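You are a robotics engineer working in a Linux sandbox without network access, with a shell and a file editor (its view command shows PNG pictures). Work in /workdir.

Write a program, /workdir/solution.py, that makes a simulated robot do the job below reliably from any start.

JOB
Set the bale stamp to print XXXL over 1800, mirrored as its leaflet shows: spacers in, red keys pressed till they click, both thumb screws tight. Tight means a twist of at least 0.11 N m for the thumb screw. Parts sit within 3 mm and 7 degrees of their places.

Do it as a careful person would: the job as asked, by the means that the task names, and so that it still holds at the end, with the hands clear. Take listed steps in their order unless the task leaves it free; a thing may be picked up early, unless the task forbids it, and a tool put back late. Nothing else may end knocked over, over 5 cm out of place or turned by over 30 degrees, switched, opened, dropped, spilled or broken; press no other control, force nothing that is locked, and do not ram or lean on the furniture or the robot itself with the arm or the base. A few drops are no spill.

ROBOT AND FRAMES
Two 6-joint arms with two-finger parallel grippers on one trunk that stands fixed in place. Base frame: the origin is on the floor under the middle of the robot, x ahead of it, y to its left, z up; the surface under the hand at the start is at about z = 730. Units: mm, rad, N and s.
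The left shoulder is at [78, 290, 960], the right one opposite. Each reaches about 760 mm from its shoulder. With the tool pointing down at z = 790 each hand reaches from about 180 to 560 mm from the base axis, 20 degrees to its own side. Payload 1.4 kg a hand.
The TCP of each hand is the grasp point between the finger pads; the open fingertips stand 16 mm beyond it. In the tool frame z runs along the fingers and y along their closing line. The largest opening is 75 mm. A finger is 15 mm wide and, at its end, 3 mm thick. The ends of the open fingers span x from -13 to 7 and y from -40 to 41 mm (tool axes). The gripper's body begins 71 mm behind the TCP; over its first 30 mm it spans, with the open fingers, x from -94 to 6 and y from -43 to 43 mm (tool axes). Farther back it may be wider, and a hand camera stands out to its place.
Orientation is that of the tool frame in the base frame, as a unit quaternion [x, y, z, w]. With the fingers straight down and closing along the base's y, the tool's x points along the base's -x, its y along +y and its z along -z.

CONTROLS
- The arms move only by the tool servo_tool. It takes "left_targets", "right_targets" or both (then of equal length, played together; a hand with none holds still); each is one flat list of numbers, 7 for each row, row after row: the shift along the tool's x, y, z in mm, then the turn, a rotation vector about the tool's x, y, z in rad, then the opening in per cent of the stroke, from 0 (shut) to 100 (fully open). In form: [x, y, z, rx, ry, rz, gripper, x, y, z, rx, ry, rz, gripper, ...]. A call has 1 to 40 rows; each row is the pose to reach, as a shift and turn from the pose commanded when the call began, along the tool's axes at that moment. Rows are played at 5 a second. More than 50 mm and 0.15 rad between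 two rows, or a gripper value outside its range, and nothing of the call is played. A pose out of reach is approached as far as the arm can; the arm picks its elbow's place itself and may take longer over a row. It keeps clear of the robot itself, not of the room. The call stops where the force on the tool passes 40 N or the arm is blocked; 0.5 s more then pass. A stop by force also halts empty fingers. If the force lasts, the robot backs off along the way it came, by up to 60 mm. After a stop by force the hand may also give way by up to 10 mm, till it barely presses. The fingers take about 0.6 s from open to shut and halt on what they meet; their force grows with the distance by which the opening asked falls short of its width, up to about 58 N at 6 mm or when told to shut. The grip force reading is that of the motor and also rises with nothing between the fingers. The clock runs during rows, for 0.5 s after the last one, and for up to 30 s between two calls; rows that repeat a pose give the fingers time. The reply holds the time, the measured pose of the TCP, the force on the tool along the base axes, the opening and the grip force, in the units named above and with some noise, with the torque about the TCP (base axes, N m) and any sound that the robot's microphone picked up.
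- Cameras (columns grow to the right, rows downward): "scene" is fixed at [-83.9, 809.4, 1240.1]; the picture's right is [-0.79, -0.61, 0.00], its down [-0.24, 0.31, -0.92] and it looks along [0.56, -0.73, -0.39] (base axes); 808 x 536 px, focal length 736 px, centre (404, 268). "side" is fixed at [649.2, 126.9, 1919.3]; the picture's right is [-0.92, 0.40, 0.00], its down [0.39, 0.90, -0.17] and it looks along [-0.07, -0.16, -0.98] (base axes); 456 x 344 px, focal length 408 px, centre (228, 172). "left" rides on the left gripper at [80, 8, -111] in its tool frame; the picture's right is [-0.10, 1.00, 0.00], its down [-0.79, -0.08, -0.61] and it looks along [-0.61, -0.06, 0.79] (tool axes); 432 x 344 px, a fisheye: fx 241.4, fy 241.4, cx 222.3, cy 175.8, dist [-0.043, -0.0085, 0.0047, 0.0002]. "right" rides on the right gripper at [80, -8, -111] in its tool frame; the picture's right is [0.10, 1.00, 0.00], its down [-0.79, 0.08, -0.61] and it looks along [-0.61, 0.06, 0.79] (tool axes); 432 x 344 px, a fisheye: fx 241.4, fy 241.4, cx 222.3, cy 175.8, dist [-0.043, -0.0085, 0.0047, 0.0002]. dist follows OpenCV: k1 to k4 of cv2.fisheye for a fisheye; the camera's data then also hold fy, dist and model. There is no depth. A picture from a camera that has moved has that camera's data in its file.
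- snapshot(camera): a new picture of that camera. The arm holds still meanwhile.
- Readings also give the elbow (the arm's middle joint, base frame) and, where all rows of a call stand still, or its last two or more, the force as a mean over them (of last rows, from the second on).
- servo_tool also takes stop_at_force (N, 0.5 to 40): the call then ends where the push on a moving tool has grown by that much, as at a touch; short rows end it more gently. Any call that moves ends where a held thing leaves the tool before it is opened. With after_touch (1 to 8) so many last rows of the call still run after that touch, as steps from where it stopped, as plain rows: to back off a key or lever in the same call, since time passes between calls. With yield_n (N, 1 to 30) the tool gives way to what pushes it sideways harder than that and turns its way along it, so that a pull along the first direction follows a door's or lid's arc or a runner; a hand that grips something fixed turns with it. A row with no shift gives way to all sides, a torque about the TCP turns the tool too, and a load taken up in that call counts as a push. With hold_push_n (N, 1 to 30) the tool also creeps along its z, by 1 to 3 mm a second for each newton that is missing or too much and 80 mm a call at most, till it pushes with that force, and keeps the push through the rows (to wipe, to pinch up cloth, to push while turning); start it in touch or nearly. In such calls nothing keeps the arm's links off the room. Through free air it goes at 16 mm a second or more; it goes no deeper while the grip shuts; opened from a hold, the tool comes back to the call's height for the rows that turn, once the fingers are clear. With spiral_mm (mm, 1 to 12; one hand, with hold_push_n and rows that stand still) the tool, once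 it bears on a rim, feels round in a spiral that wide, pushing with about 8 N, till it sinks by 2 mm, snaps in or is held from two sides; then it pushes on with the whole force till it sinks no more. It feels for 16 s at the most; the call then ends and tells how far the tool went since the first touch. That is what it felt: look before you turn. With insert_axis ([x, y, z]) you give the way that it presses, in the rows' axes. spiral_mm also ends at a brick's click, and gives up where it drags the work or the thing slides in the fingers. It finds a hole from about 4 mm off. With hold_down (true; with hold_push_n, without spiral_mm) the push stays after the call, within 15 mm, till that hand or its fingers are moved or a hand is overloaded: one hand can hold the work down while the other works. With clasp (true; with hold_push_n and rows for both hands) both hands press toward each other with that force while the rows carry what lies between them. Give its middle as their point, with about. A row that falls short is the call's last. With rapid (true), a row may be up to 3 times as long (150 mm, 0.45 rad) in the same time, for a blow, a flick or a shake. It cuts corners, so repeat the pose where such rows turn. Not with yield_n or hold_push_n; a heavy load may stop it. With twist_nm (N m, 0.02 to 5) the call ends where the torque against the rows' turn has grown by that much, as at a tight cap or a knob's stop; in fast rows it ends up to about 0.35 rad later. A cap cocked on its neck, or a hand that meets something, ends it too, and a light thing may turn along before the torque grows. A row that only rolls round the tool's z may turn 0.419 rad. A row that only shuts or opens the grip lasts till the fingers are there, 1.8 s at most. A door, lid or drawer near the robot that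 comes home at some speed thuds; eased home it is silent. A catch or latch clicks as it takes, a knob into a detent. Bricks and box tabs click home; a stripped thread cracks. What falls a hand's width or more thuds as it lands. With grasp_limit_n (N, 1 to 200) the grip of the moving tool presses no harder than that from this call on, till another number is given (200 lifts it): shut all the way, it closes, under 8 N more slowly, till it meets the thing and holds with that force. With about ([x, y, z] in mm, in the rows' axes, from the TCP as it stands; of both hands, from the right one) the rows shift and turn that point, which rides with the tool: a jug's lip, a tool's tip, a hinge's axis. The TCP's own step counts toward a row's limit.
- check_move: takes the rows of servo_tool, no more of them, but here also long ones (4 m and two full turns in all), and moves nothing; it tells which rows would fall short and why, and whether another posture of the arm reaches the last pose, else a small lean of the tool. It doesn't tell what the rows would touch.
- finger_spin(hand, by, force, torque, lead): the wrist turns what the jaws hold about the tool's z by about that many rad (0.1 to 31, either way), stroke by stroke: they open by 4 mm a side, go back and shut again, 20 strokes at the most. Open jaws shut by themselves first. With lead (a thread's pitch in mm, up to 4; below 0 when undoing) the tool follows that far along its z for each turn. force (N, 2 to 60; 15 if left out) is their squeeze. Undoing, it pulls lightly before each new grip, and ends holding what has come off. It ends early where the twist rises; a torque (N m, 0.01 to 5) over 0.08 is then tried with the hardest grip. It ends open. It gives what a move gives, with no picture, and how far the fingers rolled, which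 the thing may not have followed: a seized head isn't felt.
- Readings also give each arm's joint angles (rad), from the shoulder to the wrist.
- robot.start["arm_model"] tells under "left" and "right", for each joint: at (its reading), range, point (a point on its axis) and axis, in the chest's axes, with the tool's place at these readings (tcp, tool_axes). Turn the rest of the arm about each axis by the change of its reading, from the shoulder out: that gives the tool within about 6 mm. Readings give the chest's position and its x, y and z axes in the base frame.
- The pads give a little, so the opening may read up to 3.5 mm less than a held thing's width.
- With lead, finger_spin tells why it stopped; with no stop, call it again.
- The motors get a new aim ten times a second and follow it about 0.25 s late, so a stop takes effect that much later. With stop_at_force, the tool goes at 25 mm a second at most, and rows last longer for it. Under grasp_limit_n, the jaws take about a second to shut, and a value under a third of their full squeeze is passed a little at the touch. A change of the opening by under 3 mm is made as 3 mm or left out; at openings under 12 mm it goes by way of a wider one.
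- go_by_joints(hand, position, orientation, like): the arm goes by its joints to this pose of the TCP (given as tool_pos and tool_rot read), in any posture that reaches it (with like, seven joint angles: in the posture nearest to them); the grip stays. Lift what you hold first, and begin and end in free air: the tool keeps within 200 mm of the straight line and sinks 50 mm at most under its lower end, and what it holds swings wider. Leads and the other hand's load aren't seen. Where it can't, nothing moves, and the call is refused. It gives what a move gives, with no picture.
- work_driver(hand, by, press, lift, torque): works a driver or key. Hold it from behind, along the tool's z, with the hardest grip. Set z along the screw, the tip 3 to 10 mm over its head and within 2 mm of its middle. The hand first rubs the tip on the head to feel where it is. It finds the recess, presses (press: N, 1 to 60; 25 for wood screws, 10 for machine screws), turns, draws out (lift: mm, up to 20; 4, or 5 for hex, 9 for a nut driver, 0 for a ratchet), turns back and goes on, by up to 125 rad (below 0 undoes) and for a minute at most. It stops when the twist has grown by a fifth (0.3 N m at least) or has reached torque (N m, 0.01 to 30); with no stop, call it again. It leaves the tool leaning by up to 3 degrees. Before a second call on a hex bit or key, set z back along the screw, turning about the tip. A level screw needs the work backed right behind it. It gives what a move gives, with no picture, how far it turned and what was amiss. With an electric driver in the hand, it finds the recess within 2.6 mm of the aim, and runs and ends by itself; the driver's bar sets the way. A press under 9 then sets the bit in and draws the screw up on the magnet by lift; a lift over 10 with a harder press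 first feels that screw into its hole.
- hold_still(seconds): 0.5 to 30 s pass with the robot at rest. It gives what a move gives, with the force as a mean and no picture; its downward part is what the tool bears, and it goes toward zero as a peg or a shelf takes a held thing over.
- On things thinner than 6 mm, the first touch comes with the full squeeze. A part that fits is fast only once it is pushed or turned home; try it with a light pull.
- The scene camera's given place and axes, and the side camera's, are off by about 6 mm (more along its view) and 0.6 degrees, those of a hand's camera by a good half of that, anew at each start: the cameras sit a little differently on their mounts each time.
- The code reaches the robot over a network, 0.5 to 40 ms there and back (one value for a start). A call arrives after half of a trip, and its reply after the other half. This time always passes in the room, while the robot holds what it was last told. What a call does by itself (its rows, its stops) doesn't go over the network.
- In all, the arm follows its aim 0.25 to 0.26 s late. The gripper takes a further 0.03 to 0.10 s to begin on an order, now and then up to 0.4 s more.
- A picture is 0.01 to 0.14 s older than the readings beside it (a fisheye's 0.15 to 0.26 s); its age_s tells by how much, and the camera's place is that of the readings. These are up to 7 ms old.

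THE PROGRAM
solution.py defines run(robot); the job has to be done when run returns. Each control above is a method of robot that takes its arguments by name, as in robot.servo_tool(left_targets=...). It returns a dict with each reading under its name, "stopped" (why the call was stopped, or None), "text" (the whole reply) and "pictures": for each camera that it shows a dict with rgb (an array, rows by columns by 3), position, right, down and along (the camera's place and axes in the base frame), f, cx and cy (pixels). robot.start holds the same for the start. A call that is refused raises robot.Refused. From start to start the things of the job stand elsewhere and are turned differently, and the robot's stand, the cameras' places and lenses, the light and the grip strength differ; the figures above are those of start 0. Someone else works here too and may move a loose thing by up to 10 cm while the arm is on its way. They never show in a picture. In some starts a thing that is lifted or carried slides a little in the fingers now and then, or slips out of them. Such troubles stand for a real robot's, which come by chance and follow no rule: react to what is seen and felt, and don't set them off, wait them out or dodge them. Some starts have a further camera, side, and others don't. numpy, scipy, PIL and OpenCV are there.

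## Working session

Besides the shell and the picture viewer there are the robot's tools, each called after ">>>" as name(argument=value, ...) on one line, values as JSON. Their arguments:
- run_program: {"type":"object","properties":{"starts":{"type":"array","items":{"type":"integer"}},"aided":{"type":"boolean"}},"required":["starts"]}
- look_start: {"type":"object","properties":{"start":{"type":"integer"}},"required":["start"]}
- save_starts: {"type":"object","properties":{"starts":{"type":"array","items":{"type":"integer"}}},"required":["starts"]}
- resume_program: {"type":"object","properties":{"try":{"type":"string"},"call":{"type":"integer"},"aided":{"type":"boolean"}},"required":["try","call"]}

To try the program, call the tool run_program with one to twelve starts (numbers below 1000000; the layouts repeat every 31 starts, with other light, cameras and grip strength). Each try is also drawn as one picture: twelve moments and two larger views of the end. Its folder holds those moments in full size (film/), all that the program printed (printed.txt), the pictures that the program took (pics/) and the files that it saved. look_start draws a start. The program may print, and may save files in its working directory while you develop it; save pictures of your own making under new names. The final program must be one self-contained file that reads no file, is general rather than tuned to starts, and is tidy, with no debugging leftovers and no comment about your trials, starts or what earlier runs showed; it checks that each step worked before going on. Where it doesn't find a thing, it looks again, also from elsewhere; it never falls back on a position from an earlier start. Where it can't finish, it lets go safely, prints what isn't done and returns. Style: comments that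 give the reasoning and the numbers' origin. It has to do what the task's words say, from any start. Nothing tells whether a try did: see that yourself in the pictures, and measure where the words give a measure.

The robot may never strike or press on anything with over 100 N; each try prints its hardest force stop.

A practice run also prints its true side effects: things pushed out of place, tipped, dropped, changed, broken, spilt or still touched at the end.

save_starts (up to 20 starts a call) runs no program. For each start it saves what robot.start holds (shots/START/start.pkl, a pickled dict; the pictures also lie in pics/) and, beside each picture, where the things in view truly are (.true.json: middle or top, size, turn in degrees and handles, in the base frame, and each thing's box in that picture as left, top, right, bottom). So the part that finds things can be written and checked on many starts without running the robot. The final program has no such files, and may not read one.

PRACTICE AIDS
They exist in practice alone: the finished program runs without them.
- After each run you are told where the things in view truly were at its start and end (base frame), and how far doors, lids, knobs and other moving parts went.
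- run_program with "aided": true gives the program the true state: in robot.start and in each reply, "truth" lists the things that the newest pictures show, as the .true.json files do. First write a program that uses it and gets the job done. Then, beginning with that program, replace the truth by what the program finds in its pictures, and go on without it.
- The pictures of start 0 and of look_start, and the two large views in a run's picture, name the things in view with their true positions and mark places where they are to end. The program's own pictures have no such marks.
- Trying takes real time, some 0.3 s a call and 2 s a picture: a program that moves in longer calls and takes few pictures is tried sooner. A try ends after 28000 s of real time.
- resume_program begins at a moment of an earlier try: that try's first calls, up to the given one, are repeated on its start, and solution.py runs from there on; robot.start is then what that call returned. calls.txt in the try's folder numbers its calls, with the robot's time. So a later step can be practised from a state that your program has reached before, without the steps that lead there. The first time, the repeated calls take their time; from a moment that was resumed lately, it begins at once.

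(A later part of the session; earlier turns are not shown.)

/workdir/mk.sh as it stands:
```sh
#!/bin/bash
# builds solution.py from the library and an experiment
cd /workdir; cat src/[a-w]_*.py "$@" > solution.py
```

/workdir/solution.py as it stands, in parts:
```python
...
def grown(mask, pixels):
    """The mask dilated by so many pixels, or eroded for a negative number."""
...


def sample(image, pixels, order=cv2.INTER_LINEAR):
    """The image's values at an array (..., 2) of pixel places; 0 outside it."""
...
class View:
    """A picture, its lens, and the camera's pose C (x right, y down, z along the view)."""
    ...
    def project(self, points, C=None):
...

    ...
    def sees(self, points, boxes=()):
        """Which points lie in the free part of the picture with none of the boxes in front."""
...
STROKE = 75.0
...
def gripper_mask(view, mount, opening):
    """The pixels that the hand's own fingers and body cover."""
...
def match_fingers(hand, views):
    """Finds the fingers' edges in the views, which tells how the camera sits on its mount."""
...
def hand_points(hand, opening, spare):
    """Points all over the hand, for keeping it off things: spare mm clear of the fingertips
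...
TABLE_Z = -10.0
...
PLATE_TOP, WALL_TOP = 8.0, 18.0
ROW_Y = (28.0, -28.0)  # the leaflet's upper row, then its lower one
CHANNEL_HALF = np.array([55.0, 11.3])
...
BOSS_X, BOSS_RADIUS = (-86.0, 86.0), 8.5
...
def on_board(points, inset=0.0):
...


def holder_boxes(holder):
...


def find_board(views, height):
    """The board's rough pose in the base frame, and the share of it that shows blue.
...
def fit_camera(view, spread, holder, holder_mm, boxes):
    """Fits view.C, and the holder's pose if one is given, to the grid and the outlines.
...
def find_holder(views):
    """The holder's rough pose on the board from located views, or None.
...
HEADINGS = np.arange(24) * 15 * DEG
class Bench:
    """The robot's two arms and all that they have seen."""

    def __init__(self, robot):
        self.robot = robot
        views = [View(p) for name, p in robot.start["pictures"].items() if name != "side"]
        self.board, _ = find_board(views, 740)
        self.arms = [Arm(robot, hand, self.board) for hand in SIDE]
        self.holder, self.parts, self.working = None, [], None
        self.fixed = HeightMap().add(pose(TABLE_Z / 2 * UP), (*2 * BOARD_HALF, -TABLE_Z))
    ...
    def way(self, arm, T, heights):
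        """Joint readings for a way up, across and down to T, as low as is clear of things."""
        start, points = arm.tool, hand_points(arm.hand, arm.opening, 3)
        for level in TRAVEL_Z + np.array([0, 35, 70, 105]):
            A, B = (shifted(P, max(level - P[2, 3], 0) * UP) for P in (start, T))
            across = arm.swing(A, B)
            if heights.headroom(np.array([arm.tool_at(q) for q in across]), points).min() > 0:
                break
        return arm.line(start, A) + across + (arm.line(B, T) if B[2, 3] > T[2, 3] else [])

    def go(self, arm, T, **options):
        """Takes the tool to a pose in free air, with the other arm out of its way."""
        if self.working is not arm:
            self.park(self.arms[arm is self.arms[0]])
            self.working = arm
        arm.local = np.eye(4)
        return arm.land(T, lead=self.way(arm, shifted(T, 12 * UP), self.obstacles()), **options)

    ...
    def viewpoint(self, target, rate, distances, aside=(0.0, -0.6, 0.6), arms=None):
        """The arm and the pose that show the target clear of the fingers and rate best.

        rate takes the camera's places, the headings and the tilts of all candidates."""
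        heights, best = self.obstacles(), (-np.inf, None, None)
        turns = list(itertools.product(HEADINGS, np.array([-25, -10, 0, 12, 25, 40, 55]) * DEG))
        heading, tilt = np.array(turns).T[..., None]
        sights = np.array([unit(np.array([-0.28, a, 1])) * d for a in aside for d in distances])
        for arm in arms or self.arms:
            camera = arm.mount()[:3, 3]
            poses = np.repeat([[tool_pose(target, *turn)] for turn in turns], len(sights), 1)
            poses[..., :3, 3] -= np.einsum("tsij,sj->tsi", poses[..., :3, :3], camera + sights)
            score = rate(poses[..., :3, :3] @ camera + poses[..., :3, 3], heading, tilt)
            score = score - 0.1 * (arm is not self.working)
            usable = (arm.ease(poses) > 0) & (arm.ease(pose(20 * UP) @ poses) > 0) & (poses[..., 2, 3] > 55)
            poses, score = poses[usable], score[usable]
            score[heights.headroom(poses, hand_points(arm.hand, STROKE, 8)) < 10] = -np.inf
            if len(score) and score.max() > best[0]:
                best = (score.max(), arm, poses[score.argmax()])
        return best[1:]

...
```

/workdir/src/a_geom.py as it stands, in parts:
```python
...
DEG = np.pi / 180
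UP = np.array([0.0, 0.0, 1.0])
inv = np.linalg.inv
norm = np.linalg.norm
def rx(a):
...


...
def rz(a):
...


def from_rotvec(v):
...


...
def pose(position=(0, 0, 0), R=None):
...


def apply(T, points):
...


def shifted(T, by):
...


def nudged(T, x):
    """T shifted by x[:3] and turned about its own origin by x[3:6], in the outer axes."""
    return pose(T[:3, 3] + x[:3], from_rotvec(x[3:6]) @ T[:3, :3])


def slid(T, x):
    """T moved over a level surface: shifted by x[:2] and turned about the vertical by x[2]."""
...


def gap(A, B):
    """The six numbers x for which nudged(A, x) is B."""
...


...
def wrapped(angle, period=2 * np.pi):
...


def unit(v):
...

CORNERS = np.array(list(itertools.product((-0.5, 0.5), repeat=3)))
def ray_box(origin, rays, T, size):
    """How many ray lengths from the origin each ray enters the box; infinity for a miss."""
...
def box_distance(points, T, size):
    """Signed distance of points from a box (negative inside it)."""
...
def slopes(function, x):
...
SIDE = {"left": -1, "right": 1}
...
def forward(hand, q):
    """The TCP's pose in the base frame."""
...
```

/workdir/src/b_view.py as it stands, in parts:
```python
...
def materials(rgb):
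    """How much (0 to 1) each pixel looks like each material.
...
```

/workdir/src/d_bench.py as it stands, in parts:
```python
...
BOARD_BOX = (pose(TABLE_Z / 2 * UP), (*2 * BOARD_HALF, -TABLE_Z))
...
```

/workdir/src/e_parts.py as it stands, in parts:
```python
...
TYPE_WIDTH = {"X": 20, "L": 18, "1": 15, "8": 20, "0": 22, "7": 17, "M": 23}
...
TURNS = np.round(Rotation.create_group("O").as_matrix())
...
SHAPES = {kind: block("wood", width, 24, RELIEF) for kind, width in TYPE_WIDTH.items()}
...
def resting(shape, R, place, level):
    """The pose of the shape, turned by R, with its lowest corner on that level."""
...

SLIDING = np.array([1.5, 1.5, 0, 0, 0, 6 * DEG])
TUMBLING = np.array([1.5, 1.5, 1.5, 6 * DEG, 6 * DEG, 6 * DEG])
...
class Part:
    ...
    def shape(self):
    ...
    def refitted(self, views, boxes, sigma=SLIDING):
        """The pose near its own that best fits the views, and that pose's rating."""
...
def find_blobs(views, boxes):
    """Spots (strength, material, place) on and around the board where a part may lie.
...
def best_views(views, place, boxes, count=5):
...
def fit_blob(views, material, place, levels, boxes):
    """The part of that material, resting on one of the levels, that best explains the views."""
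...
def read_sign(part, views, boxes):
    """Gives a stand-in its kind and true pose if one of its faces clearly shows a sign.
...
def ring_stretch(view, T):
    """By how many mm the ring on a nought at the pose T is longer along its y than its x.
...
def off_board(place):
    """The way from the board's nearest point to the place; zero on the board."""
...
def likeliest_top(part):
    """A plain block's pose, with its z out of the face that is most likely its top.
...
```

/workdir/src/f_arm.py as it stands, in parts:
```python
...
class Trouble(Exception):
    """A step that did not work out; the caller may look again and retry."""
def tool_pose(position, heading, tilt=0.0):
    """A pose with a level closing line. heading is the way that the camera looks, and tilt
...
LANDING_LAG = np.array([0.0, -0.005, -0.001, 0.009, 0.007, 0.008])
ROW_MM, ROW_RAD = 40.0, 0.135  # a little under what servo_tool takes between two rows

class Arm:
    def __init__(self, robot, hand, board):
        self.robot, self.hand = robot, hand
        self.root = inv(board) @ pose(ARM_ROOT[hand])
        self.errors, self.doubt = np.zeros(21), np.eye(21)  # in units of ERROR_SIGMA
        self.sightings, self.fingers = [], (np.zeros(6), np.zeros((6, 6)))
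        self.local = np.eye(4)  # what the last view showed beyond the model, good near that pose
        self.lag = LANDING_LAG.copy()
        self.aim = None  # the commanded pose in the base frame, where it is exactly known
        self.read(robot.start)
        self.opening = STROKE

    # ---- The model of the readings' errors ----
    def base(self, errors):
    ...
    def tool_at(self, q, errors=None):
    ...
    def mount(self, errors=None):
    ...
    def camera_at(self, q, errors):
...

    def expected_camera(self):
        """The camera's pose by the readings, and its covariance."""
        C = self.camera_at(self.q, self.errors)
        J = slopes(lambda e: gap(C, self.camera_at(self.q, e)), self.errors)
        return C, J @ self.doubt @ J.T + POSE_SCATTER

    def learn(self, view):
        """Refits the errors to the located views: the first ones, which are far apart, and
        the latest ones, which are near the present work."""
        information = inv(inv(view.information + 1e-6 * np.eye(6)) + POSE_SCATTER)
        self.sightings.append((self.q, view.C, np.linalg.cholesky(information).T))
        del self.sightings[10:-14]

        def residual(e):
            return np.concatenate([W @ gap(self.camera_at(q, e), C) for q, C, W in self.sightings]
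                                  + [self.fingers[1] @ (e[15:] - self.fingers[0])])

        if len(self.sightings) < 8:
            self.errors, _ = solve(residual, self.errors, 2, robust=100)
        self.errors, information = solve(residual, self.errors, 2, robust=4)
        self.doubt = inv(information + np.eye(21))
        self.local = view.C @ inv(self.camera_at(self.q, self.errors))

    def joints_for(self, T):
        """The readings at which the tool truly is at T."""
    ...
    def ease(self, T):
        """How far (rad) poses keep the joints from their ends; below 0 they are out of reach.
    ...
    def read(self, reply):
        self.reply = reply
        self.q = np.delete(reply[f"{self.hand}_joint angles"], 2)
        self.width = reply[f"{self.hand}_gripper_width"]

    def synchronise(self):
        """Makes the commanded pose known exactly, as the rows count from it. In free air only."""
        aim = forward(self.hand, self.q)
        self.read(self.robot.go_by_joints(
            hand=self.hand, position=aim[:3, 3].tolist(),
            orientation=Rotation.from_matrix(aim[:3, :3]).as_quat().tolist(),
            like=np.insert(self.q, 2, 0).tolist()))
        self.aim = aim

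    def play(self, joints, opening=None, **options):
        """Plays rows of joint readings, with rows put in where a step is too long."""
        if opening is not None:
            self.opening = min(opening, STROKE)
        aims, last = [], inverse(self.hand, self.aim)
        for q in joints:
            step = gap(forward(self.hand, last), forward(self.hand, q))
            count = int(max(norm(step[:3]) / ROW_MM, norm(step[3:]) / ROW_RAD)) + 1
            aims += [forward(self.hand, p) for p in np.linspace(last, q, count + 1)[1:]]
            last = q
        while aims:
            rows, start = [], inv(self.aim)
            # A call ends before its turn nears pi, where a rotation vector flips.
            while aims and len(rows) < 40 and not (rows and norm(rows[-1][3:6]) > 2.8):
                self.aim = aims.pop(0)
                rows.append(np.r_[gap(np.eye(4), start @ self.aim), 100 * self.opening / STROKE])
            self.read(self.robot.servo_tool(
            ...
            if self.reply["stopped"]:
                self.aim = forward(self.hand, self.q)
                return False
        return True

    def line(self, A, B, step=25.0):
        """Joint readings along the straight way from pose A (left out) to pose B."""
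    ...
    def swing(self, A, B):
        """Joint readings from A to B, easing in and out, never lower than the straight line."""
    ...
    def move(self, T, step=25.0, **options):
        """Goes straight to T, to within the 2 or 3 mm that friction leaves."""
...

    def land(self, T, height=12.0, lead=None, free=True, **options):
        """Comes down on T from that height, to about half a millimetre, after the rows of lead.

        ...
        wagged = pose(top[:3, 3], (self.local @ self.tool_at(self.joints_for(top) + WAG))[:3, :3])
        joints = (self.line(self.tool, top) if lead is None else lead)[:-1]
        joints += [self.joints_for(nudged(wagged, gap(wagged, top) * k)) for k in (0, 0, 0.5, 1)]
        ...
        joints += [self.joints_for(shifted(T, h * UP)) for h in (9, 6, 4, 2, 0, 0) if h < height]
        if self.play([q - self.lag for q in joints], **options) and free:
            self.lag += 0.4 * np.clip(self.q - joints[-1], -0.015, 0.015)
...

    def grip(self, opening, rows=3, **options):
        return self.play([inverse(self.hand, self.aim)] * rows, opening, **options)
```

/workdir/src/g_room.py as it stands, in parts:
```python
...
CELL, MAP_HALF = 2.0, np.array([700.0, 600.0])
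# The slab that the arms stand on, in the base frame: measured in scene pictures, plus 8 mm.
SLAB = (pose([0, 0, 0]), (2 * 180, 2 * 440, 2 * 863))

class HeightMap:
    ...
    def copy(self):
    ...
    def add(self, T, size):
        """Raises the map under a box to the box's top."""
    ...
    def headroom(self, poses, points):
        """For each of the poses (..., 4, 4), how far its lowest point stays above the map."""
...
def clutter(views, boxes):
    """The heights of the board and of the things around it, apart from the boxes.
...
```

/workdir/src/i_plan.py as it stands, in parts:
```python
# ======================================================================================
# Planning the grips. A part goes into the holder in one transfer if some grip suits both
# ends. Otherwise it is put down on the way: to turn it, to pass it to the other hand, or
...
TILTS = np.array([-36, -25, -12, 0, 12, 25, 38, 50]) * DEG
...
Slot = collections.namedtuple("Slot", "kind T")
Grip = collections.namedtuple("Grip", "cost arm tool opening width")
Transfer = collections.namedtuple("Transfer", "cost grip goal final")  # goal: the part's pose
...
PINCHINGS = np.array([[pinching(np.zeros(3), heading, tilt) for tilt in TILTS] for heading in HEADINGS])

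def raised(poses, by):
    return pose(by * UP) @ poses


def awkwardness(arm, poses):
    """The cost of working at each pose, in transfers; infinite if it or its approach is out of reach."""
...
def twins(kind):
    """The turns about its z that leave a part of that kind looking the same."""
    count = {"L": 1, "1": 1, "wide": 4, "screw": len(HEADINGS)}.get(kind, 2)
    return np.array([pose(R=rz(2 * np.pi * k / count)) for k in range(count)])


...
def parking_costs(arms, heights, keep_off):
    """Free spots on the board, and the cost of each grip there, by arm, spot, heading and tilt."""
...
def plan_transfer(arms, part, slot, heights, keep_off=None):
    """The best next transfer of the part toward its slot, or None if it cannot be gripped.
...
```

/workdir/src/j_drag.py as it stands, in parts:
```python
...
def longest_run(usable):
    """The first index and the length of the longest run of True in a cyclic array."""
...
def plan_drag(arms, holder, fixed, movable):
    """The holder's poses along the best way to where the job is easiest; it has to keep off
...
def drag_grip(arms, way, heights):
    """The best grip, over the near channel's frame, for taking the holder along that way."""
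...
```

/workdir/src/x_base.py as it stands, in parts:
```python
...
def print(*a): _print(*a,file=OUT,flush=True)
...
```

```bash
cd /workdir && python - <<'E'
s=open('src/f_arm.py').read()
s=s.replace("self.sightings, self.fingers = [], (np","self.sightings, self.fingers = {}, (np")
s=s.replace('''    def expected_camera(self):
        """The camera's pose by the readings, and its covariance."""
        C = self.camera_at(self.q, self.errors)
        J = slopes(lambda e: gap(C, self.camera_at(self.q, e)), self.errors)''','''    def expected_camera(self, q):
        """The camera's pose by the readings q, and its covariance."""
        C = self.camera_at(q, self.errors)
        J = slopes(lambda e: gap(C, self.camera_at(q, e)), self.errors)''')
s=s.replace('''        self.sightings.append((self.q, view.C, np.linalg.cholesky(information).T))
        del self.sightings[10:-14]
''','''        self.sightings[view.number] = (view.q, view.C, np.linalg.cholesky(information).T)
        sightings = list(self.sightings.values())
        del sightings[10:-14]
''').replace("for q, C, W in self.sightings]","for q, C, W in sightings]").replace("if len(self.sightings) < 8:","if len(sightings) < 8:")
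s=s.replace("self.local = view.C @ inv(self.camera_at(self.q, self.errors))","self.local = view.C @ inv(self.camera_at(view.q, self.errors))")
s=s.replace("""ROW_MM, ROW_RAD""","""FRICTION = np.array([0.001, 0.005, 0.003, 0.009, 0.007, 0.008])  # each joint's lag in slow motion
ROW_MM, ROW_RAD""",1)
s=s.replace("""        self.aim = None  # the commanded pose in the base frame, where it is exactly known
        self.read(robot.start)
        self.opening = STROKE
""","""        self.sounds = []
        self.read(robot.start)
        self.aim, self.exact = None, False  # the commanded pose in the base frame
        self.goal, self.lead = self.q, np.zeros(6)  # the readings wanted, and the aim beyond them
        self.opening = STROKE
        self.part, self.held = None, None  # what is in the fingers, and its pose in the tool frame
""")
s=s.replace("""        self.width = reply[f"{self.hand}_gripper_width"]
""","""        self.width = reply[f"{self.hand}_gripper_width"]
        if reply.get("heard"):
            self.sounds.append(reply["heard"])
""")
s=s.replace("        self.aim = aim\n","        self.aim, self.exact = aim, True\n")
s=s.replace("""                self.aim = forward(self.hand, self.q)
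""","""                self.aim, self.exact = forward(self.hand, self.q), False
""")
s=s.replace("def land(self, T, height=12.0, lead=None,","def land(self, T, height=12.0, way=None,").replace("after the rows of lead.","after the rows of way.").replace("if lead is None else lead","if way is None else way")
s=s.replace("""        if self.play([q - self.lag for q in joints], **options) and free:""","""        self.goal, self.lead = joints[-1], -self.lag
        if self.play([q + self.lead for q in joints], **options) and free:""")
s=s.replace("""    def grip(self, opening""","""    def glide(self, poses, **options):
        \"\"\"Goes on from a landing through closely spaced poses, aiming off for the friction.\"\"\"
        joints = []
        for q in map(self.joints_for, poses):
            self.goal, self.lead = q, np.clip(self.lead + 2 * (q - self.goal), -FRICTION, FRICTION)
            joints.append(q + self.lead)
        return self.play(joints + joints[-1:], **options)

    def grip(self, opening""")
open('src/f_arm.py','w').write(s)
s=open('src/g_room.py').read()
s=s.replace("SLAB = (pose([0, 0, 0]), (2 * 180, 2 * 440, 2 * 863))","SLAB = (pose([0, 0, 823]), (2 * 180, 2 * 440, 2 * 40))")
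open('src/g_room.py','w').write(s)
s=open('src/i_plan.py').read()
s=s.replace('''def raised(poses, by):
    return pose(by * UP) @ poses


''','')
s=s.replace('''    count = {"L": 1, "1": 1, "wide": 4, "screw"''','''    count = {"L": 1, "1": 1, "wide": 4, "narrow": 4, "screw"''')
s=s.replace('"cost arm tool opening width")','"cost arm tool opening width")')
open('src/i_plan.py','w').write(s)
s=open('src/a_geom.py').read()
s=s.replace('''def nudged(''','''def raised(poses, by):
    return pose(by * UP) @ poses


def nudged(''')
open('src/a_geom.py','w').write(s)
E
cat > src/h_bench.py <<'E'
# ======================================================================================
# Looking and getting about
# ======================================================================================

TRAVEL_Z = 75.0  # a carried part then passes 10 mm over a screw that stands in the holder
NEEDED = {"wood": 8, "slate": 2, "red": 2, "brass": 2}
BYSTANDERS = ("7", "M", "stand")  # no part of the job; they stay where they are
CONVINCING = 0.45  # true parts rate 0.5 to 0.75; pieces of other things rate less


class Bench:
    """The robot's two arms and all that they have seen."""

    def __init__(self, robot):
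        self.robot = robot
        views = [View(p) for name, p in robot.start["pictures"].items() if name != "side"]
        self.board, _ = find_board(views, 740)
        self.arms = [Arm(robot, hand, self.board) for hand in SIDE]
        self.holder, self.parts, self.working = None, [], None
        self.fixed = HeightMap().add(*BOARD_BOX)
        self.pictures = itertools.count()
        self.tours = 0
        self.stale = True  # whether things may lie otherwise than self.parts says

    # ---- What is in the way ----

    def lying(self, *without):
        return [part for part in self.parts
                if part not in without and all(part is not arm.part for arm in self.arms)]

    def slab(self):
        arm = self.working or self.arms[0]
        return arm.base(arm.errors) @ SLAB[0], SLAB[1]

    def boxes(self, *without, holder=True):
        """Boxes around all that can hide a part or be in a hand's way."""
        boxes = [BOARD_BOX, self.slab()] + [part.box for part in self.lying(*without)]
        return boxes + (holder_boxes(self.holder) if holder and self.holder is not None else [])

    def obstacles(self, *without, holder=True):
        heights = self.fixed.copy()
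        for box in self.boxes(*without, holder=holder):
            heights.add(*box)
        return heights

    # ---- Getting about ----

    def way(self, arm, T):
        """Joint readings for a way up, across and down to T, as low as is clear of things."""
        if not arm.exact:
            if arm.tool[2, 3] < TRAVEL_Z - 10:
                arm.move(raised(arm.tool, TRAVEL_Z - arm.tool[2, 3]))
            arm.synchronise()
        start, points, heights = arm.tool, hand_points(arm.hand, arm.opening, 6), self.obstacles()
        if arm.part:
            points = np.vstack([points, apply(arm.held, CORNERS * (arm.part.shape.size + 6))])
        for level in TRAVEL_Z + np.array([0, 35, 70, 105]):
            A, B = (raised(P, max(level - P[2, 3], 0)) for P in (start, T))
            across = arm.swing(A, B)
            if heights.headroom(np.array([arm.tool_at(q) for q in across]), points).min() > 0:
                break
        return arm.line(start, A, 15) + across + (arm.line(B, T) if B[2, 3] > T[2, 3] else [])

    def park(self, arm):
        """Takes the hand up and out to its own side."""
        arm.local = np.eye(4)
        arm.play(self.way(arm, inv(self.board) @ tool_pose([340, -380 * SIDE[arm.hand], 900], 0)))

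    def go(self, arm, T, **options):
        """Takes the tool to a pose in free air, with the other arm out of its way."""
        if self.working is not arm:
            self.park(self.arms[arm is self.arms[0]])
            self.working = arm
        arm.local = np.eye(4)
        for _ in range(2):
            if norm(arm.land(T, way=self.way(arm, raised(T, 12)), **options)) < 8 and arm.exact:
                return
        raise Trouble(f"the {arm.hand} hand did not get to its place")

    # ---- Looking ----

    def locate(self, view, holder_mm):
        """Finds where the view was taken from and where it shows the holder."""
        view.C, spread = view.arm.expected_camera(view.q)
        holder = fit_camera(view, spread, self.holder, holder_mm, self.boxes(holder=False))
        view.arm.learn(view)
        if view.holder_share > 0.4:
            self.put_holder(holder)

    def put_holder(self, holder):
        for part in self.parts:
            if part.seat is not None:
                part.T = holder @ inv(self.holder) @ part.T
        self.holder = holder

    def look(self, arm, holder_mm=1.5):
        """A located view from the arm's camera. Notes if a loose part is gone from its place."""
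        view = View(self.robot.snapshot(camera=arm.hand)["pictures"][arm.hand])
        view.arm, view.q, view.opening, view.number = arm, arm.q, arm.width, next(self.pictures)
        view.free &= ~grown(gripper_mask(view, arm.mount(), arm.width), 2 if arm.sightings else 9)
        beside_fingers = view.free
        if arm.part:
            view.free = view.free & ~grown(view.outline(apply(arm.held, arm.part.shape.corners), arm.mount()), 4)
        self.locate(view, holder_mm)
        for part in self.lying():
            inside = apply(part.T, part.shape.corners[:24] * 0.6)
            if (part.seat is None and norm(view.C[:3, 3] - part.place) < 350
                    and view.sees(inside, self.boxes(part)).all()):
                self.stale |= sample(view.materials[part.shape.material], view.project(inside)).mean() < 0.2
        view.free = beside_fingers
        return view

    def viewpoint(self, target, rate, distances, aside=(0.0, -0.6, 0.6), arms=None):
        """The arm and the pose that show the target clear of the fingers and rate best.

        rate takes the camera's places, the headings and the tilts of all candidates."""
        heights, best = self.obstacles(), (-np.inf, None, None)
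        turns = list(itertools.product(HEADINGS, np.array([-25, -10, 0, 12, 25, 40, 55]) * DEG))
        heading, tilt = np.array(turns).T[..., None]
        sights = np.array([unit(np.array([-0.28, a, 1])) * d for a in aside for d in distances])
        for arm in arms or self.arms:
            camera = arm.mount()[:3, 3]
            poses = np.repeat([[tool_pose(target, *turn)] for turn in turns], len(sights), 1)
            poses[..., :3, 3] -= np.einsum("tsij,sj->tsi", poses[..., :3, :3], camera + sights)
            eyes = poses[..., :3, :3] @ camera + poses[..., :3, 3]
            score = rate(eyes, heading, tilt) - 0.1 * (arm is not self.working)
            usable = ((np.minimum(arm.ease(poses), arm.ease(raised(poses, 20))) > 0) & (poses[..., 2, 3] > 55)
                      & (ray_box(target, eyes - target, *self.slab()) > 1))
            poses, score = poses[usable], score[usable]
            score[heights.headroom(poses, hand_points(arm.hand, STROKE, 8)) < 10] = -np.inf
            if len(score) and score.max() > best[0]:
                best = (score.max(), arm, poses[score.argmax()])
        return best[1:]

    def close_up(self, target, direction, heading=None):
        """A list with a near view of the target from about that direction; empty if there is none."""
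        def rate(eyes, headings, _):
            turned = 0 if heading is None else np.abs(wrapped(headings - heading, np.pi))
            return unit(eyes - target) @ unit(direction) - norm(eyes - target, axis=-1) / 600 - 0.2 * turned

        arm, T = self.viewpoint(target, rate, (150, 175, 200, 230, 270))
        if arm is None:
            return []
        self.go(arm, T, opening=STROKE)
        return [self.look(arm)]

    def tour(self):
        """Views of the whole board and its margin, each spot from several sides, and from
        other sides than on the last tour."""
        views, flip = [], (-1) ** self.tours
        self.tours += 1
        for arm in sorted(self.arms, key=lambda arm: arm is not self.working):
            s, own = SIDE[arm.hand], []
            for x, y, turn in ((85, 0, 0), (85, 150, 45), (250, 150, -30), (250, 0, 60),
                               (250, -150, -45), (85, -150, 30)):
                target = np.array([s * x, y, 0.0])
                _, T = self.viewpoint(
                    target, lambda eyes, heading, tilt: -norm(eyes - target, axis=-1) / 150
                    - np.abs(wrapped(heading - (90 + s * flip * turn) * DEG)) - 1.5 * np.abs(tilt),
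                    (280, 330, 380), [0], [arm])
                if T is None:
                    continue
                self.go(arm, T, opening=STROKE)
                own.append(self.look(arm))
                if len(arm.sightings) in (1, 5):
                    arm.fingers = match_fingers(arm.hand, own)
            views += own
        return views

    # ---- Taking stock ----

    def survey(self):
        """Finds the holder and all parts afresh; what is known of parts that stayed put is kept."""
        views = self.tour()
        holder = find_holder(views)
        if holder is None:
            raise Trouble("the holder was not found")
        self.put_holder(holder)
        # The first views were located before the arm was calibrated, so all are done again.
        for holder_mm in (4, 1):
            for view in views:
                self.locate(view, holder_mm)
        self.parts = [part for part in self.parts if self.still_there(part, views)]
        found = []
        for _, material, place in find_blobs(views, self.boxes(*self.parts)):
            if all(norm((part.place - place)[:2]) > 14 for part in self.parts):
                part = self.explain(views, material, place)
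                if part:
                    self.parts.append(part)
                    found.append(part)
        self.fixed = clutter(views, [part.box for part in self.parts] + holder_boxes(self.holder))
        self.stale = False
        for part in sorted(found, key=lambda part: part.place[0] * -SIDE[self.working.hand]):
            self.study(part, best_views(views, part.place, self.boxes(part)))

    def still_there(self, part, views):
        boxes = self.boxes(part)
        T, score = part.refitted(best_views(views, part.place, boxes), boxes, SLIDING / 2)
        turn = 0 if part.shape.round else gap(part.T, T)[5]
        least = CONVINCING if part.seat is None else 0.25  # in a row, edges lie against edges
        return score > least and norm(gap(part.T, T)[:3]) < 3.5 and abs(turn) < 10 * DEG

    def explain(self, views, material, place):
        """The part that a blob stands for, or None."""
        boxes = self.boxes()
        on_holder = min(box_distance(place * [1, 1, 0], *box) for box in holder_boxes(self.holder)) < 3
        views = best_views(views, place, boxes)
        if on_holder or not views:
            return None
        levels = [0] * bool(on_board(place, -6)) + [TABLE_Z] * (not on_board(place, -3))
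        part = fit_blob(views, material, place, levels, boxes)
        # Around a piece of some larger thing, the same material goes on.
        spill = []
        for view in views:
            outline = view.outline(apply(part.T, part.shape.corners))
            spill.append(view.materials[material][grown(outline, 5) & ~grown(outline, 2)].mean())
        part.score -= 0.3 * np.median(spill)
        if part.kind in ("spacer", "key"):
            part.T = likeliest_top(part)
        return part if part.score > CONVINCING else None

    def study(self, part, views):
        """Looks at a type from more sides until its sign is read, or none is left to look at."""
        boxes, tried = self.boxes(part), []
        while part.kind in ("wide", "narrow") and (faces := read_sign(part, views, boxes)):
            away = unit(off_board(part.place))
            untried = [(correlation > 0.65, face[:3, 2] @ (away + 0.3 * UP), face)
                       for fineness, correlation, face in faces
                       if (fineness < 0.6 or correlation > 0.65) and all(face[:3, 2] @ t < 0.7 for t in tried)]
            if not untried:
                # The sign must be on a face that could not be seen, or else underneath.
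                fineness, _, face = min(faces, key=lambda f: f[0] - 0.1 * f[2][:3, 2] @ away)
                R = face[:3, :3] if fineness < 0.35 else max(faces, key=lambda f: f[2][2, 2])[2][:3, :3] @ rx(np.pi)
                turn = max(TURNS[TURNS[:, 0, 0] != 0] if part.kind == "narrow" else TURNS,
                           key=lambda turn: part.T[:3, :3] @ turn[:, 2] @ R[:, 2])
                part.T = resting(part.shape, part.T[:3, :3] @ turn, part.place, part.foot)
                return
            tried.append(max(untried, key=lambda face: face[:2])[2][:3, 2])
            views = views + self.close_up(part.place, tried[-1] + 0.8 * UP)
            part.T, part.score = part.refitted(views, boxes)
        if part.kind == "0" and part.doubtful and part.T[2, 2] > 0.9:
            stretches = []
            # One view measures the stretch to about 0.06 mm.
            while len(stretches) < 2 or (abs(sum(stretches)) < 0.25 and len(stretches) < 6):
                views = self.close_up(part.place, UP, len(stretches) * 75 * DEG)
                part.T, part.score = part.refitted(views, boxes, SLIDING / 2)
                stretches.append(sum(ring_stretch(view, part.T) for view in views))
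            say("ring", np.array(stretches))  # DEV
            part.T, part.doubtful = part.T @ pose(R=rz((sum(stretches) < 0) * np.pi / 2)), False


E
cat > src/k_job.py <<'E'
# ======================================================================================
# The job
# ======================================================================================

def seats():
    """Each part's kind and pose in the holder, in the leaflet's order: the upper row's types,
    the lower row's, the spacers, the keys and the screws."""
    blocks = []
    for row, y in zip(ROWS, ROW_Y):
        x = CHANNEL_HALF[0]
        for kind in row:
            width, _, height = SHAPES[kind].size
            blocks.append(Slot(kind, pose([x - width / 2, y, PLATE_TOP + height / 2])))
            x -= width
    blocks.sort(key=lambda slot: {"spacer": 1, "key": 2}.get(slot.kind, 0))
    return blocks + [Slot("screw", pose([x, 0, SCREW_ENTERED])) for x in BOSS_X]


SEATS = seats()
PAD_GIVE = 1.1  # the opening reads this much less than a held block's width
HOVER = 40.0  # from this high over a grip, the camera sees the part between the fingers


class Job(Bench):
    def __init__(self, robot):
        super().__init__(robot)
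        self.drags_left = 3

    def slot(self, seat):
        return Slot(SEATS[seat].kind, self.holder @ SEATS[seat].T)

    def seated(self, seat):
        return next((part for part in self.parts if part.seat == seat), None)

    def loose(self):
        return [part for part in self.parts if part.seat is None and part.kind not in BYSTANDERS]

    def undone(self):
        """The seats that are empty, or whose key or screw is not fast yet."""
        return [seat for seat, (kind, _) in enumerate(SEATS)
                if not self.seated(seat) or (kind in ("key", "screw") and not self.seated(seat).fast)]

    def step(self):
        """Does the next thing that the state of the bench calls for."""
        if self.stale:
            return self.survey()
        if self.drags_left:
            return self.bring_holder()
        seat = self.undone()[0]
        part = self.seated(seat)
        if part is None:
            return self.fill(seat)
        return self.press(part) if part.kind == "key" else self.tighten(part)

    # ---- Choosing what to move ----

    def fill(self, seat):
        """Makes one transfer toward filling the seat."""
        slot = self.slot(seat)
        parts = [part for part in self.loose() if part.kind == slot.kind]
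        if not parts and slot.kind in TYPE_WIDTH:
            parts = [part for part in self.loose() if part.kind in ("wide", "narrow")]
        if not parts:
            raise Trouble(f"no loose {slot.kind} was found")
        plans = []
        for part in parts:
            heights = self.obstacles(part)
            transfer = plan_transfer(self.arms, part, slot, heights, heights if part.doubtful else None)
            plans += [(transfer, part)] if transfer else []
        if plans:
            return self.transfer(*min(plans, key=lambda plan: plan[0].cost), seat)
        for other in sorted(self.loose(), key=lambda other: norm(other.place - parts[0].place))[1:4]:
            if norm(other.place - parts[0].place) < 90 and self.put_aside(other, [(parts[0].T, (120, 120, 120))]):
                return None
        raise Trouble(f"the {slot.kind} cannot be gripped where it lies")

    def put_aside(self, part, boxes, holder=None):
        """Moves a part out of the boxes, if it can be gripped, to where it is handy for later."""
        keep_off = HeightMap()
        for box in boxes:
            keep_off.add(*box)
        seat = next((seat for seat in SEATS if seat.kind == part.kind), SEATS[0])
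        slot = Slot(seat.kind, (self.holder if holder is None else holder) @ seat.T)
        transfer = plan_transfer(self.arms, part, slot, self.obstacles(part), keep_off)
        if transfer:
            self.transfer(transfer, part, None)
        return transfer is not None

    def bring_holder(self):
        fixed = [part for part in self.parts if part.kind in BYSTANDERS]
        way, in_the_way = plan_drag(self.arms, self.holder, fixed, self.loose())
        say("drag", gap(way[0], way[-1]), [p.kind for p in in_the_way])  # DEV
        if len(way) == 1:
            self.drags_left = 0
        elif not in_the_way:
            self.drag(way)
        elif not any(self.put_aside(part, [box for T in way for box in holder_boxes(T)[:2]], way[-1])
                     for part in in_the_way):
            raise Trouble("the holder's way cannot be cleared")

    # ---- Handling ----

    def drag(self, way):
        """Slides the holder over the board through the poses of the way."""
        _, arm, tool, opening, width = drag_grip(self.arms, way, self.obstacles(holder=False))
        self.drags_left -= 1
        if arm is None:
            raise Trouble("the holder cannot be gripped")
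        self.go(arm, raised(self.holder @ tool, HOVER), opening=opening)
        self.look_at_holder(arm)
        self.close_on(arm, self.holder @ tool, width)
        tool = inv(self.holder) @ arm.tool
        way = [self.holder, *way[1:]]
        arm.glide([nudged(A, gap(A, B) * k / 5) @ tool for A, B in zip(way, way[1:]) for k in range(1, 6)])
        rep(arm, "dragged")  # DEV
        arm.glide([arm.tool] * 2)  # takes the strain off, so that the hand does not spring on
        self.put_holder(slid(self.holder, gap(self.holder, arm.tool @ inv(tool))[[0, 1, 5]]))
        self.let_go(arm, opening)
        self.look_at_holder(arm, 6)
        if norm(gap(self.holder, way[-1]) * [1, 1, 1, 0, 0, 100]) < 15:
            self.drags_left = 0

    def look_at_holder(self, arm, holder_mm=1.5):
        view = self.look(arm, holder_mm)
        if view.holder_share < 0.4:
            self.locate(view, 10)
        if view.holder_share < 0.4:
            raise Trouble("the holder is not where it was")
        return view

    def close_on(self, arm, tool, width):
        """Comes down to the tool pose and shuts the fingers on something of that width."""
        if self.stale:
            raise Trouble("a part has been moved")
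        if arm.land(tool, 28)[2] > 3 or not arm.exact:
            raise Trouble("the fingers came down on something")
        arm.grip(0, 5)
        rep(arm, "shut")  # DEV
        if abs(arm.width + PAD_GIVE - width) > (9 if 25 < width < 35 else 4):
            arm.grip(min(width + 10, STROKE))
            raise Trouble("the fingers did not close on the part as it was seen")

    def let_go(self, arm, opening):
        """Opens the fingers and rises to where the camera sees what they have left."""
        arm.grip(opening, 4)
        arm.part = None
        self.go(arm, raised(arm.tool, HOVER))

    def transfer(self, transfer, part, seat):
        arm = transfer.grip.arm
        say("transfer", part.kind, part.place, part.T[:3, 2], arm.hand, "%.2f" % transfer.cost, transfer.final, "tilt %.0f" % (-np.arcsin(transfer.grip.tool[2, 0]) / DEG), transfer.goal[:3, 3], transfer.goal[:3, 2])  # DEV
        goal = inv(self.holder) @ transfer.goal
        if not self.take(part, transfer.grip):
            return
        if not transfer.final:
            self.put_down(arm, transfer.goal)
        elif part.kind == "screw":
            self.set_screw(arm, goal, seat)
        else:
            self.set_block(arm, goal, seat)

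    def take(self, part, grip):
        """Looks at the part from just above the grip, and grips it where it then is."""
        arm, tool = grip.arm, inv(part.T) @ grip.tool
        self.go(arm, raised(grip.tool, HOVER), opening=grip.opening)
        T, score = part.refitted([self.look(arm)], self.boxes(part))
        say("refit", gap(part.T, T), "%.2f" % score)  # DEV
        if score < 0.38:
            raise Trouble(f"the {part.kind} is not where it was")
        part.T = pose(T[:3, 3], part.T[:3, :3]) if part.shape.round and abs(T[2, 2]) > 0.95 else T
        self.close_on(arm, part.T @ tool, grip.width)
        # The pads have centred the part between them and squared it up.
        arm.part, arm.held = part, inv(tool)
        off = gap(arm.held, inv(arm.tool) @ part.T)
        arm.held = nudged(arm.held, off * [1, 0, 1, 0, 1, 0])
        return True

    def carry(self, arm, T):
        """Takes the held part to the pose T in free air, and checks that it is still held."""
        self.go(arm, T @ inv(arm.held))
        if arm.width < 8:
            self.parts.remove(arm.part)
            arm.part = None
            raise Trouble("a part slipped out of the fingers")

    def put_down(self, arm, goal):
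        part = arm.part
        self.carry(arm, raised(goal, 30))
        self.look(arm)
        arm.land(raised(goal, 0.7) @ inv(arm.held), 25, free=False)
        rep(arm, "down")  # DEV
        part.T = settled(part.shape, arm.tool @ arm.held)
        self.let_go(arm, arm.width + 14)
        view = self.look(arm)
        T, part.score = part.refitted([view], self.boxes(part))
        say("put", gap(part.T, T), "%.2f" % part.score)  # DEV
        part.T = T
        if part.score < 0.38:
            raise Trouble(f"the {part.kind} did not come to rest as it was put down")
        self.study(part, [view])

    def set_block(self, arm, goal, seat):
        """Lowers the block 3 mm short of its neighbour and slides it up to that, which also
        closes any gap in the row. A key has no such room in the channel, so it slides up
        while it is still over the wall."""
        part = arm.part

        def at(x, z):
            return self.holder @ shifted(goal, [x, 0, z])

        self.carry(arm, at(-3, 29))
        self.look_at_holder(arm)
        level, from_hand = (WALL_TOP - PLATE_TOP + 3 if part.kind == "key" else 2.5), inv(arm.held)
        off = arm.land(at(-3, level) @ from_hand, 27 - level, free=False)
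        rep(arm, "in %s" % off)  # DEV
        if off[2] > 3:
            raise Trouble(f"the {part.kind} did not go into its channel")
        arm.glide([at(x, level - 1) @ from_hand for x in (-2, -1, 0, 1, 1.5)])
        rep(arm, "slid")  # DEV
        if part.kind == "key":
            arm.glide([at(0, z) @ from_hand for z in np.arange(level - 1, 0, -1.5)])
            rep(arm, "keyed")  # DEV
        own = inv(self.holder) @ arm.tool @ arm.held
        say("own", gap(goal, own))  # DEV
        if own[2, 3] - goal[2, 3] > 7:
            raise Trouble(f"the {part.kind} did not go into its channel")
        part.T, part.seat = at(0, 3 * (part.kind == "key")), seat
        self.let_go(arm, 32)
        self.check_seated(part, [self.look_at_holder(arm)])

    def check_seated(self, part, views):
        T, score = part.refitted(views, self.boxes(part), SLIDING / 2)
        off = gap(part.T, T)
        say("seated", part.kind, off, "%.2f" % score)  # DEV

    def press(self, key):
        """Presses the key down with the shut fingertips, 3 mm farther each time, till it clicks.

        The arm gives about 1 mm for each 1.5 N, and the click comes at some 20 N."""
        top = np.r_[key.place[:2], PLATE_TOP + key.shape.size[2]]
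        tools = pose(top, self.holder[:3, :3]) @ PINCHINGS[::3, 3:6].reshape(-1, 4, 4)
        costs = np.array([awkwardness(arm, tools) + 0.1 * (arm is not self.working) for arm in self.arms])
        a, k = np.unravel_index(costs.argmin(), costs.shape)
        arm, tool = self.arms[a], inv(self.holder) @ tools[k]
        self.go(arm, raised(tools[k], 20), opening=0)
        self.look_at_holder(arm)
        arm.sounds.clear()
        arm.land(raised(self.holder @ tool, 5), free=False)
        for depth in range(5, 21, 3):
            arm.play([arm.joints_for(raised(self.holder @ tool, rest - depth)) + arm.lead for rest in (2, 1, 0, 0)])
            rep(arm, "press %d" % depth)  # DEV
            key.fast = any("snap" in sound or "click" in sound for sound in arm.sounds)
            if key.fast or not arm.exact:
                break
        self.go(arm, raised(self.holder @ tool, HOVER))
        if not key.fast:
            raise Trouble("a key did not click")
        key.T[2, 3] = SEATS[key.seat].T[2, 3]

    def set_screw(self, arm, goal, seat):
        """Feels the screw's tip into its hole, where it sinks 3.3 mm before the thread begins."""
        screw = arm.part
        self.carry(arm, raised(self.holder @ goal, 18))
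        self.look_at_holder(arm)
        tool = self.holder @ goal @ inv(arm.held)
        across = tool[:3, 1]
        for ahead, aside in ((0, 0), (1.5, 0), (-1.5, 0), (0, 1.5), (0, -1.5), (3, 0), (-3, 0)):
            tried = shifted(tool, ahead * np.cross(across, UP) + aside * across - 1.5 * UP)
            off = arm.land(tried, free=False)
            rep(arm, "screw in %s" % off)  # DEV
            if off[2] < 3:
                break
        else:
            raise Trouble("a screw did not go into its hole")
        screw.T, screw.seat = self.holder @ goal, seat
        self.let_go(arm, 38)

    def tighten(self, screw):
        """Turns the screw in, stroke by stroke, until its twist shows it tight."""
        def at(heading):
            return tool_pose(screw.place + HEAD_GRIP * UP, heading)

        tools, heights = np.array([at(heading) for heading in HEADINGS]), self.obstacles(screw)
        runs = [longest_run((arm.ease(tools) > 0.03) & (arm.ease(raised(tools, 30)) > 0)
                            & (heights.headroom(raised(tools, -6), hand_points(arm.hand, 38, 2)) > 0))
                for arm in self.arms]
        (first, count), arm = max(zip(runs, self.arms), key=lambda pair: pair[0][1])
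        sweep = min((count - 1) // 2 * 2, 12) * HEADINGS[1]
        start = (first + (count - 1) / 2) * HEADINGS[1] + sweep / 2
        say("tighten", arm.hand, start / DEG, sweep / DEG)  # DEV
        if sweep <= 0:
            raise Trouble("a screw is out of reach")
        self.go(arm, raised(at(start), 16), opening=38)
        turned = 0.0
        while turned < 9 * 2 * np.pi:
            self.look_at_holder(arm)
            arm.land(at(start))
            arm.grip(0, 4)
            if not 21 < arm.width < 25.5:
                raise Trouble("the fingers did not close on the screw's head")
            near_home = screw.place[2] < SCREW_HOME + 1.6
            angles = np.linspace(0, sweep, int(sweep / (0.05 if near_home else 0.12)) + 2)[1:]
            free = arm.glide([raised(at(start - a), -a / (2 * np.pi)) for a in angles], twist_nm=0.25)
            rep(arm, "stroke %s" % (1e3 * (arm.q - arm.goal)).round())  # DEV
            turned += sweep
            screw.T[2, 3] = max(screw.place[2] - sweep / (2 * np.pi), SCREW_HOME)
            if not free:
                say(arm.reply["text"][:400])  # DEV
                screw.fast = True
                self.let_go(arm, 38)
                self.look_at_holder(arm, 5)
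                return
            arm.grip(38, 3)
            back = [arm.joints_for(raised(at(start - a), 22)) for a in np.linspace(sweep, 0, int(sweep / 0.13) + 2)]
            arm.land(raised(at(start), 14), 8, way=back)
        raise Trouble("a screw did not get tight")

    def recover(self):
        """After a trouble: puts down what is held, frees the hand, and has the bench surveyed."""
        arm = self.working
        self.stale = True
        if arm and arm.part:
            spots, costs = parking_costs([arm], self.obstacles(), HeightMap())
            t = np.abs(np.sin(TILTS) + arm.tool[2, 0]).argmin()
            cost = costs[0, :, :, t] + norm(spots - arm.tool[:3, 3], axis=1)[:, None] / 1000
            s, h = np.unravel_index(cost.argmin(), cost.shape)
            self.put_down(arm, resting(arm.part.shape, (PINCHINGS[h, t] @ arm.held)[:3, :3], spots[s], 0))
        elif arm and arm.opening == 0 and arm.width > 3:
            arm.grip(arm.width + 10, 4)


def run(robot):
    job, troubles = Job(robot), 0
    for _ in range(90):
        if not job.undone() or troubles > 5:
            break
        try:
            job.step()
        except Trouble as trouble:
            say("TROUBLE", trouble)  # DEV
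            troubles += 1
            job.recover()
    for arm in job.arms:
        job.park(arm)
    say("undone", job.undone())  # DEV


E
python - <<'E'
s=open('/workdir/src/e_parts.py').read()
s=s.replace('''SLIDING = np''','''def settled(shape, T):
    """The pose in which a part comes to rest that is let go on the board at the pose T."""
    R = T[:3, :3]
    if shape.round and abs(R[2, 2]) < 0.9:
        upward = unit(UP - R[2, 2] * R[:, 2])
    else:
        upward = R[:, np.abs(R[2]).argmax()]
    axis = np.cross(upward * np.sign(upward[2]), UP)
    return resting(shape, from_rotvec(unit(axis) * np.arcsin(norm(axis))) @ R, T[:3, 3], 0)


SLIDING = np''')
open('/workdir/src/e_parts.py','w').write(s)
E
cat > src/x_dev.py <<'E'
import pickle,time,traceback
np.set_printoptions(precision=2,suppress=True,linewidth=200)
LOG=[];OUT=open('out.txt','w')
SH={'figure eight type':'8','figure nought type':'0','figure one type':'1','figure seven type':'7','letter l type':'L','letter m type':'M','letter x type':'X','locking key':'key','spacer block':'spacer','thumb screw':'screw'}
def say(*a):
    print(*a,file=OUT,flush=True)
    if a[0] in('TROUBLE','undone'): print(len(LOG),*a)
class S: tag='';truth={}
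class Spy:
    def __init__(s,r): s.r=r
    def __getattr__(s,k): return getattr(s.r,k)
    def snapshot(s,camera):
        S.last=s.r.snapshot(camera=camera);return S.last
    def servo_tool(s,**k):
        r=s.r.servo_tool(**k)
        if r['stopped'] or r.get('heard'): say('EVENT',r['time_s'],r['stopped'],r.get('heard'))
        return r
def rep(A,tag):
    r=A.reply;h=A.hand
    say(' ',tag,h[0],r['time_s'],'at',A.tool[:3,3],'F',r[h+'_contact_force'],'M',r[h+'_ft_torque'],'w',A.width)
_look=Bench.look
def look(B,A,*a,**k):
    S.B=B;C=A.expected_camera(A.q)[0];v=_look(B,A,*a,**k);tag=[f.name for f in traceback.extract_stack()[:-1] if not f.name.startswith(('look','close_up'))][-1]
    LOG.append(dict(cam=A.hand,pic=S.last['pictures'][A.hand],q=A.q,width=A.width,truth=S.last.get('truth'),C=v.C,H=B.holder,tag=tag,mount=A.mount(),tool=A.tool,W=B.board,
        held=(A.part.kind,A.held.copy()) if A.part else None,parts=[(p.kind,p.T.copy(),p.seat) for p in B.lying()],slab=B.slab()))
    say('  look',v.number,A.hand[0],tag,gap(C@inv(A.mount()),v.C@inv(A.mount()))[:3],'%.2f %.2f'%(v.board_share,v.holder_share),None if B.holder is None else gap(np.eye(4),B.holder)[[0,1,5]]*[1,1,1/DEG],'STALE'*int(B.stale and tag!='tour'))
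    return v
Bench.look=look
_survey=Bench.survey
def survey(B):
    _survey(B);say('survey',' '.join('%s%s(%.0f,%.0f)%.2f'%(p.kind,'' if p.T[2,2]>.9 else '^',*p.place[:2],p.score) for p in B.parts if p.seat is None),'seated',sorted(p.seat for p in B.parts if p.seat is not None))
Bench.survey=survey
_run=run
def run(robot):
    t0=time.time()
    try: _run(Spy(robot))
    finally: pickle.dump(LOG,open('log.pkl','wb'));print(round(time.time()-t0),round(time.process_time()))
E
./mk.sh src/x_dev.py && python -m pyflakes solution.py 2>&1 | head; python -c "
exec(open('/workdir/solution.py').read())"; df -h /workdir | tail -1; du -sh runs
```

```text
python3.13: No module named pyflakes
/dev/vda        252G  2.1G   80G   3% /
468M	runsTraceback (most recent call last):
  File "<string>", line 2, in <module>
    exec(open('/workdir/solution.py').read())
    ~~~~^^^^^^^^^^^^^^^^^^^^^^^^^^^^^^^^^^^^^
  File "<string>", line 1478, in <module>
NameError: name 'HEADINGS' is not defined
```

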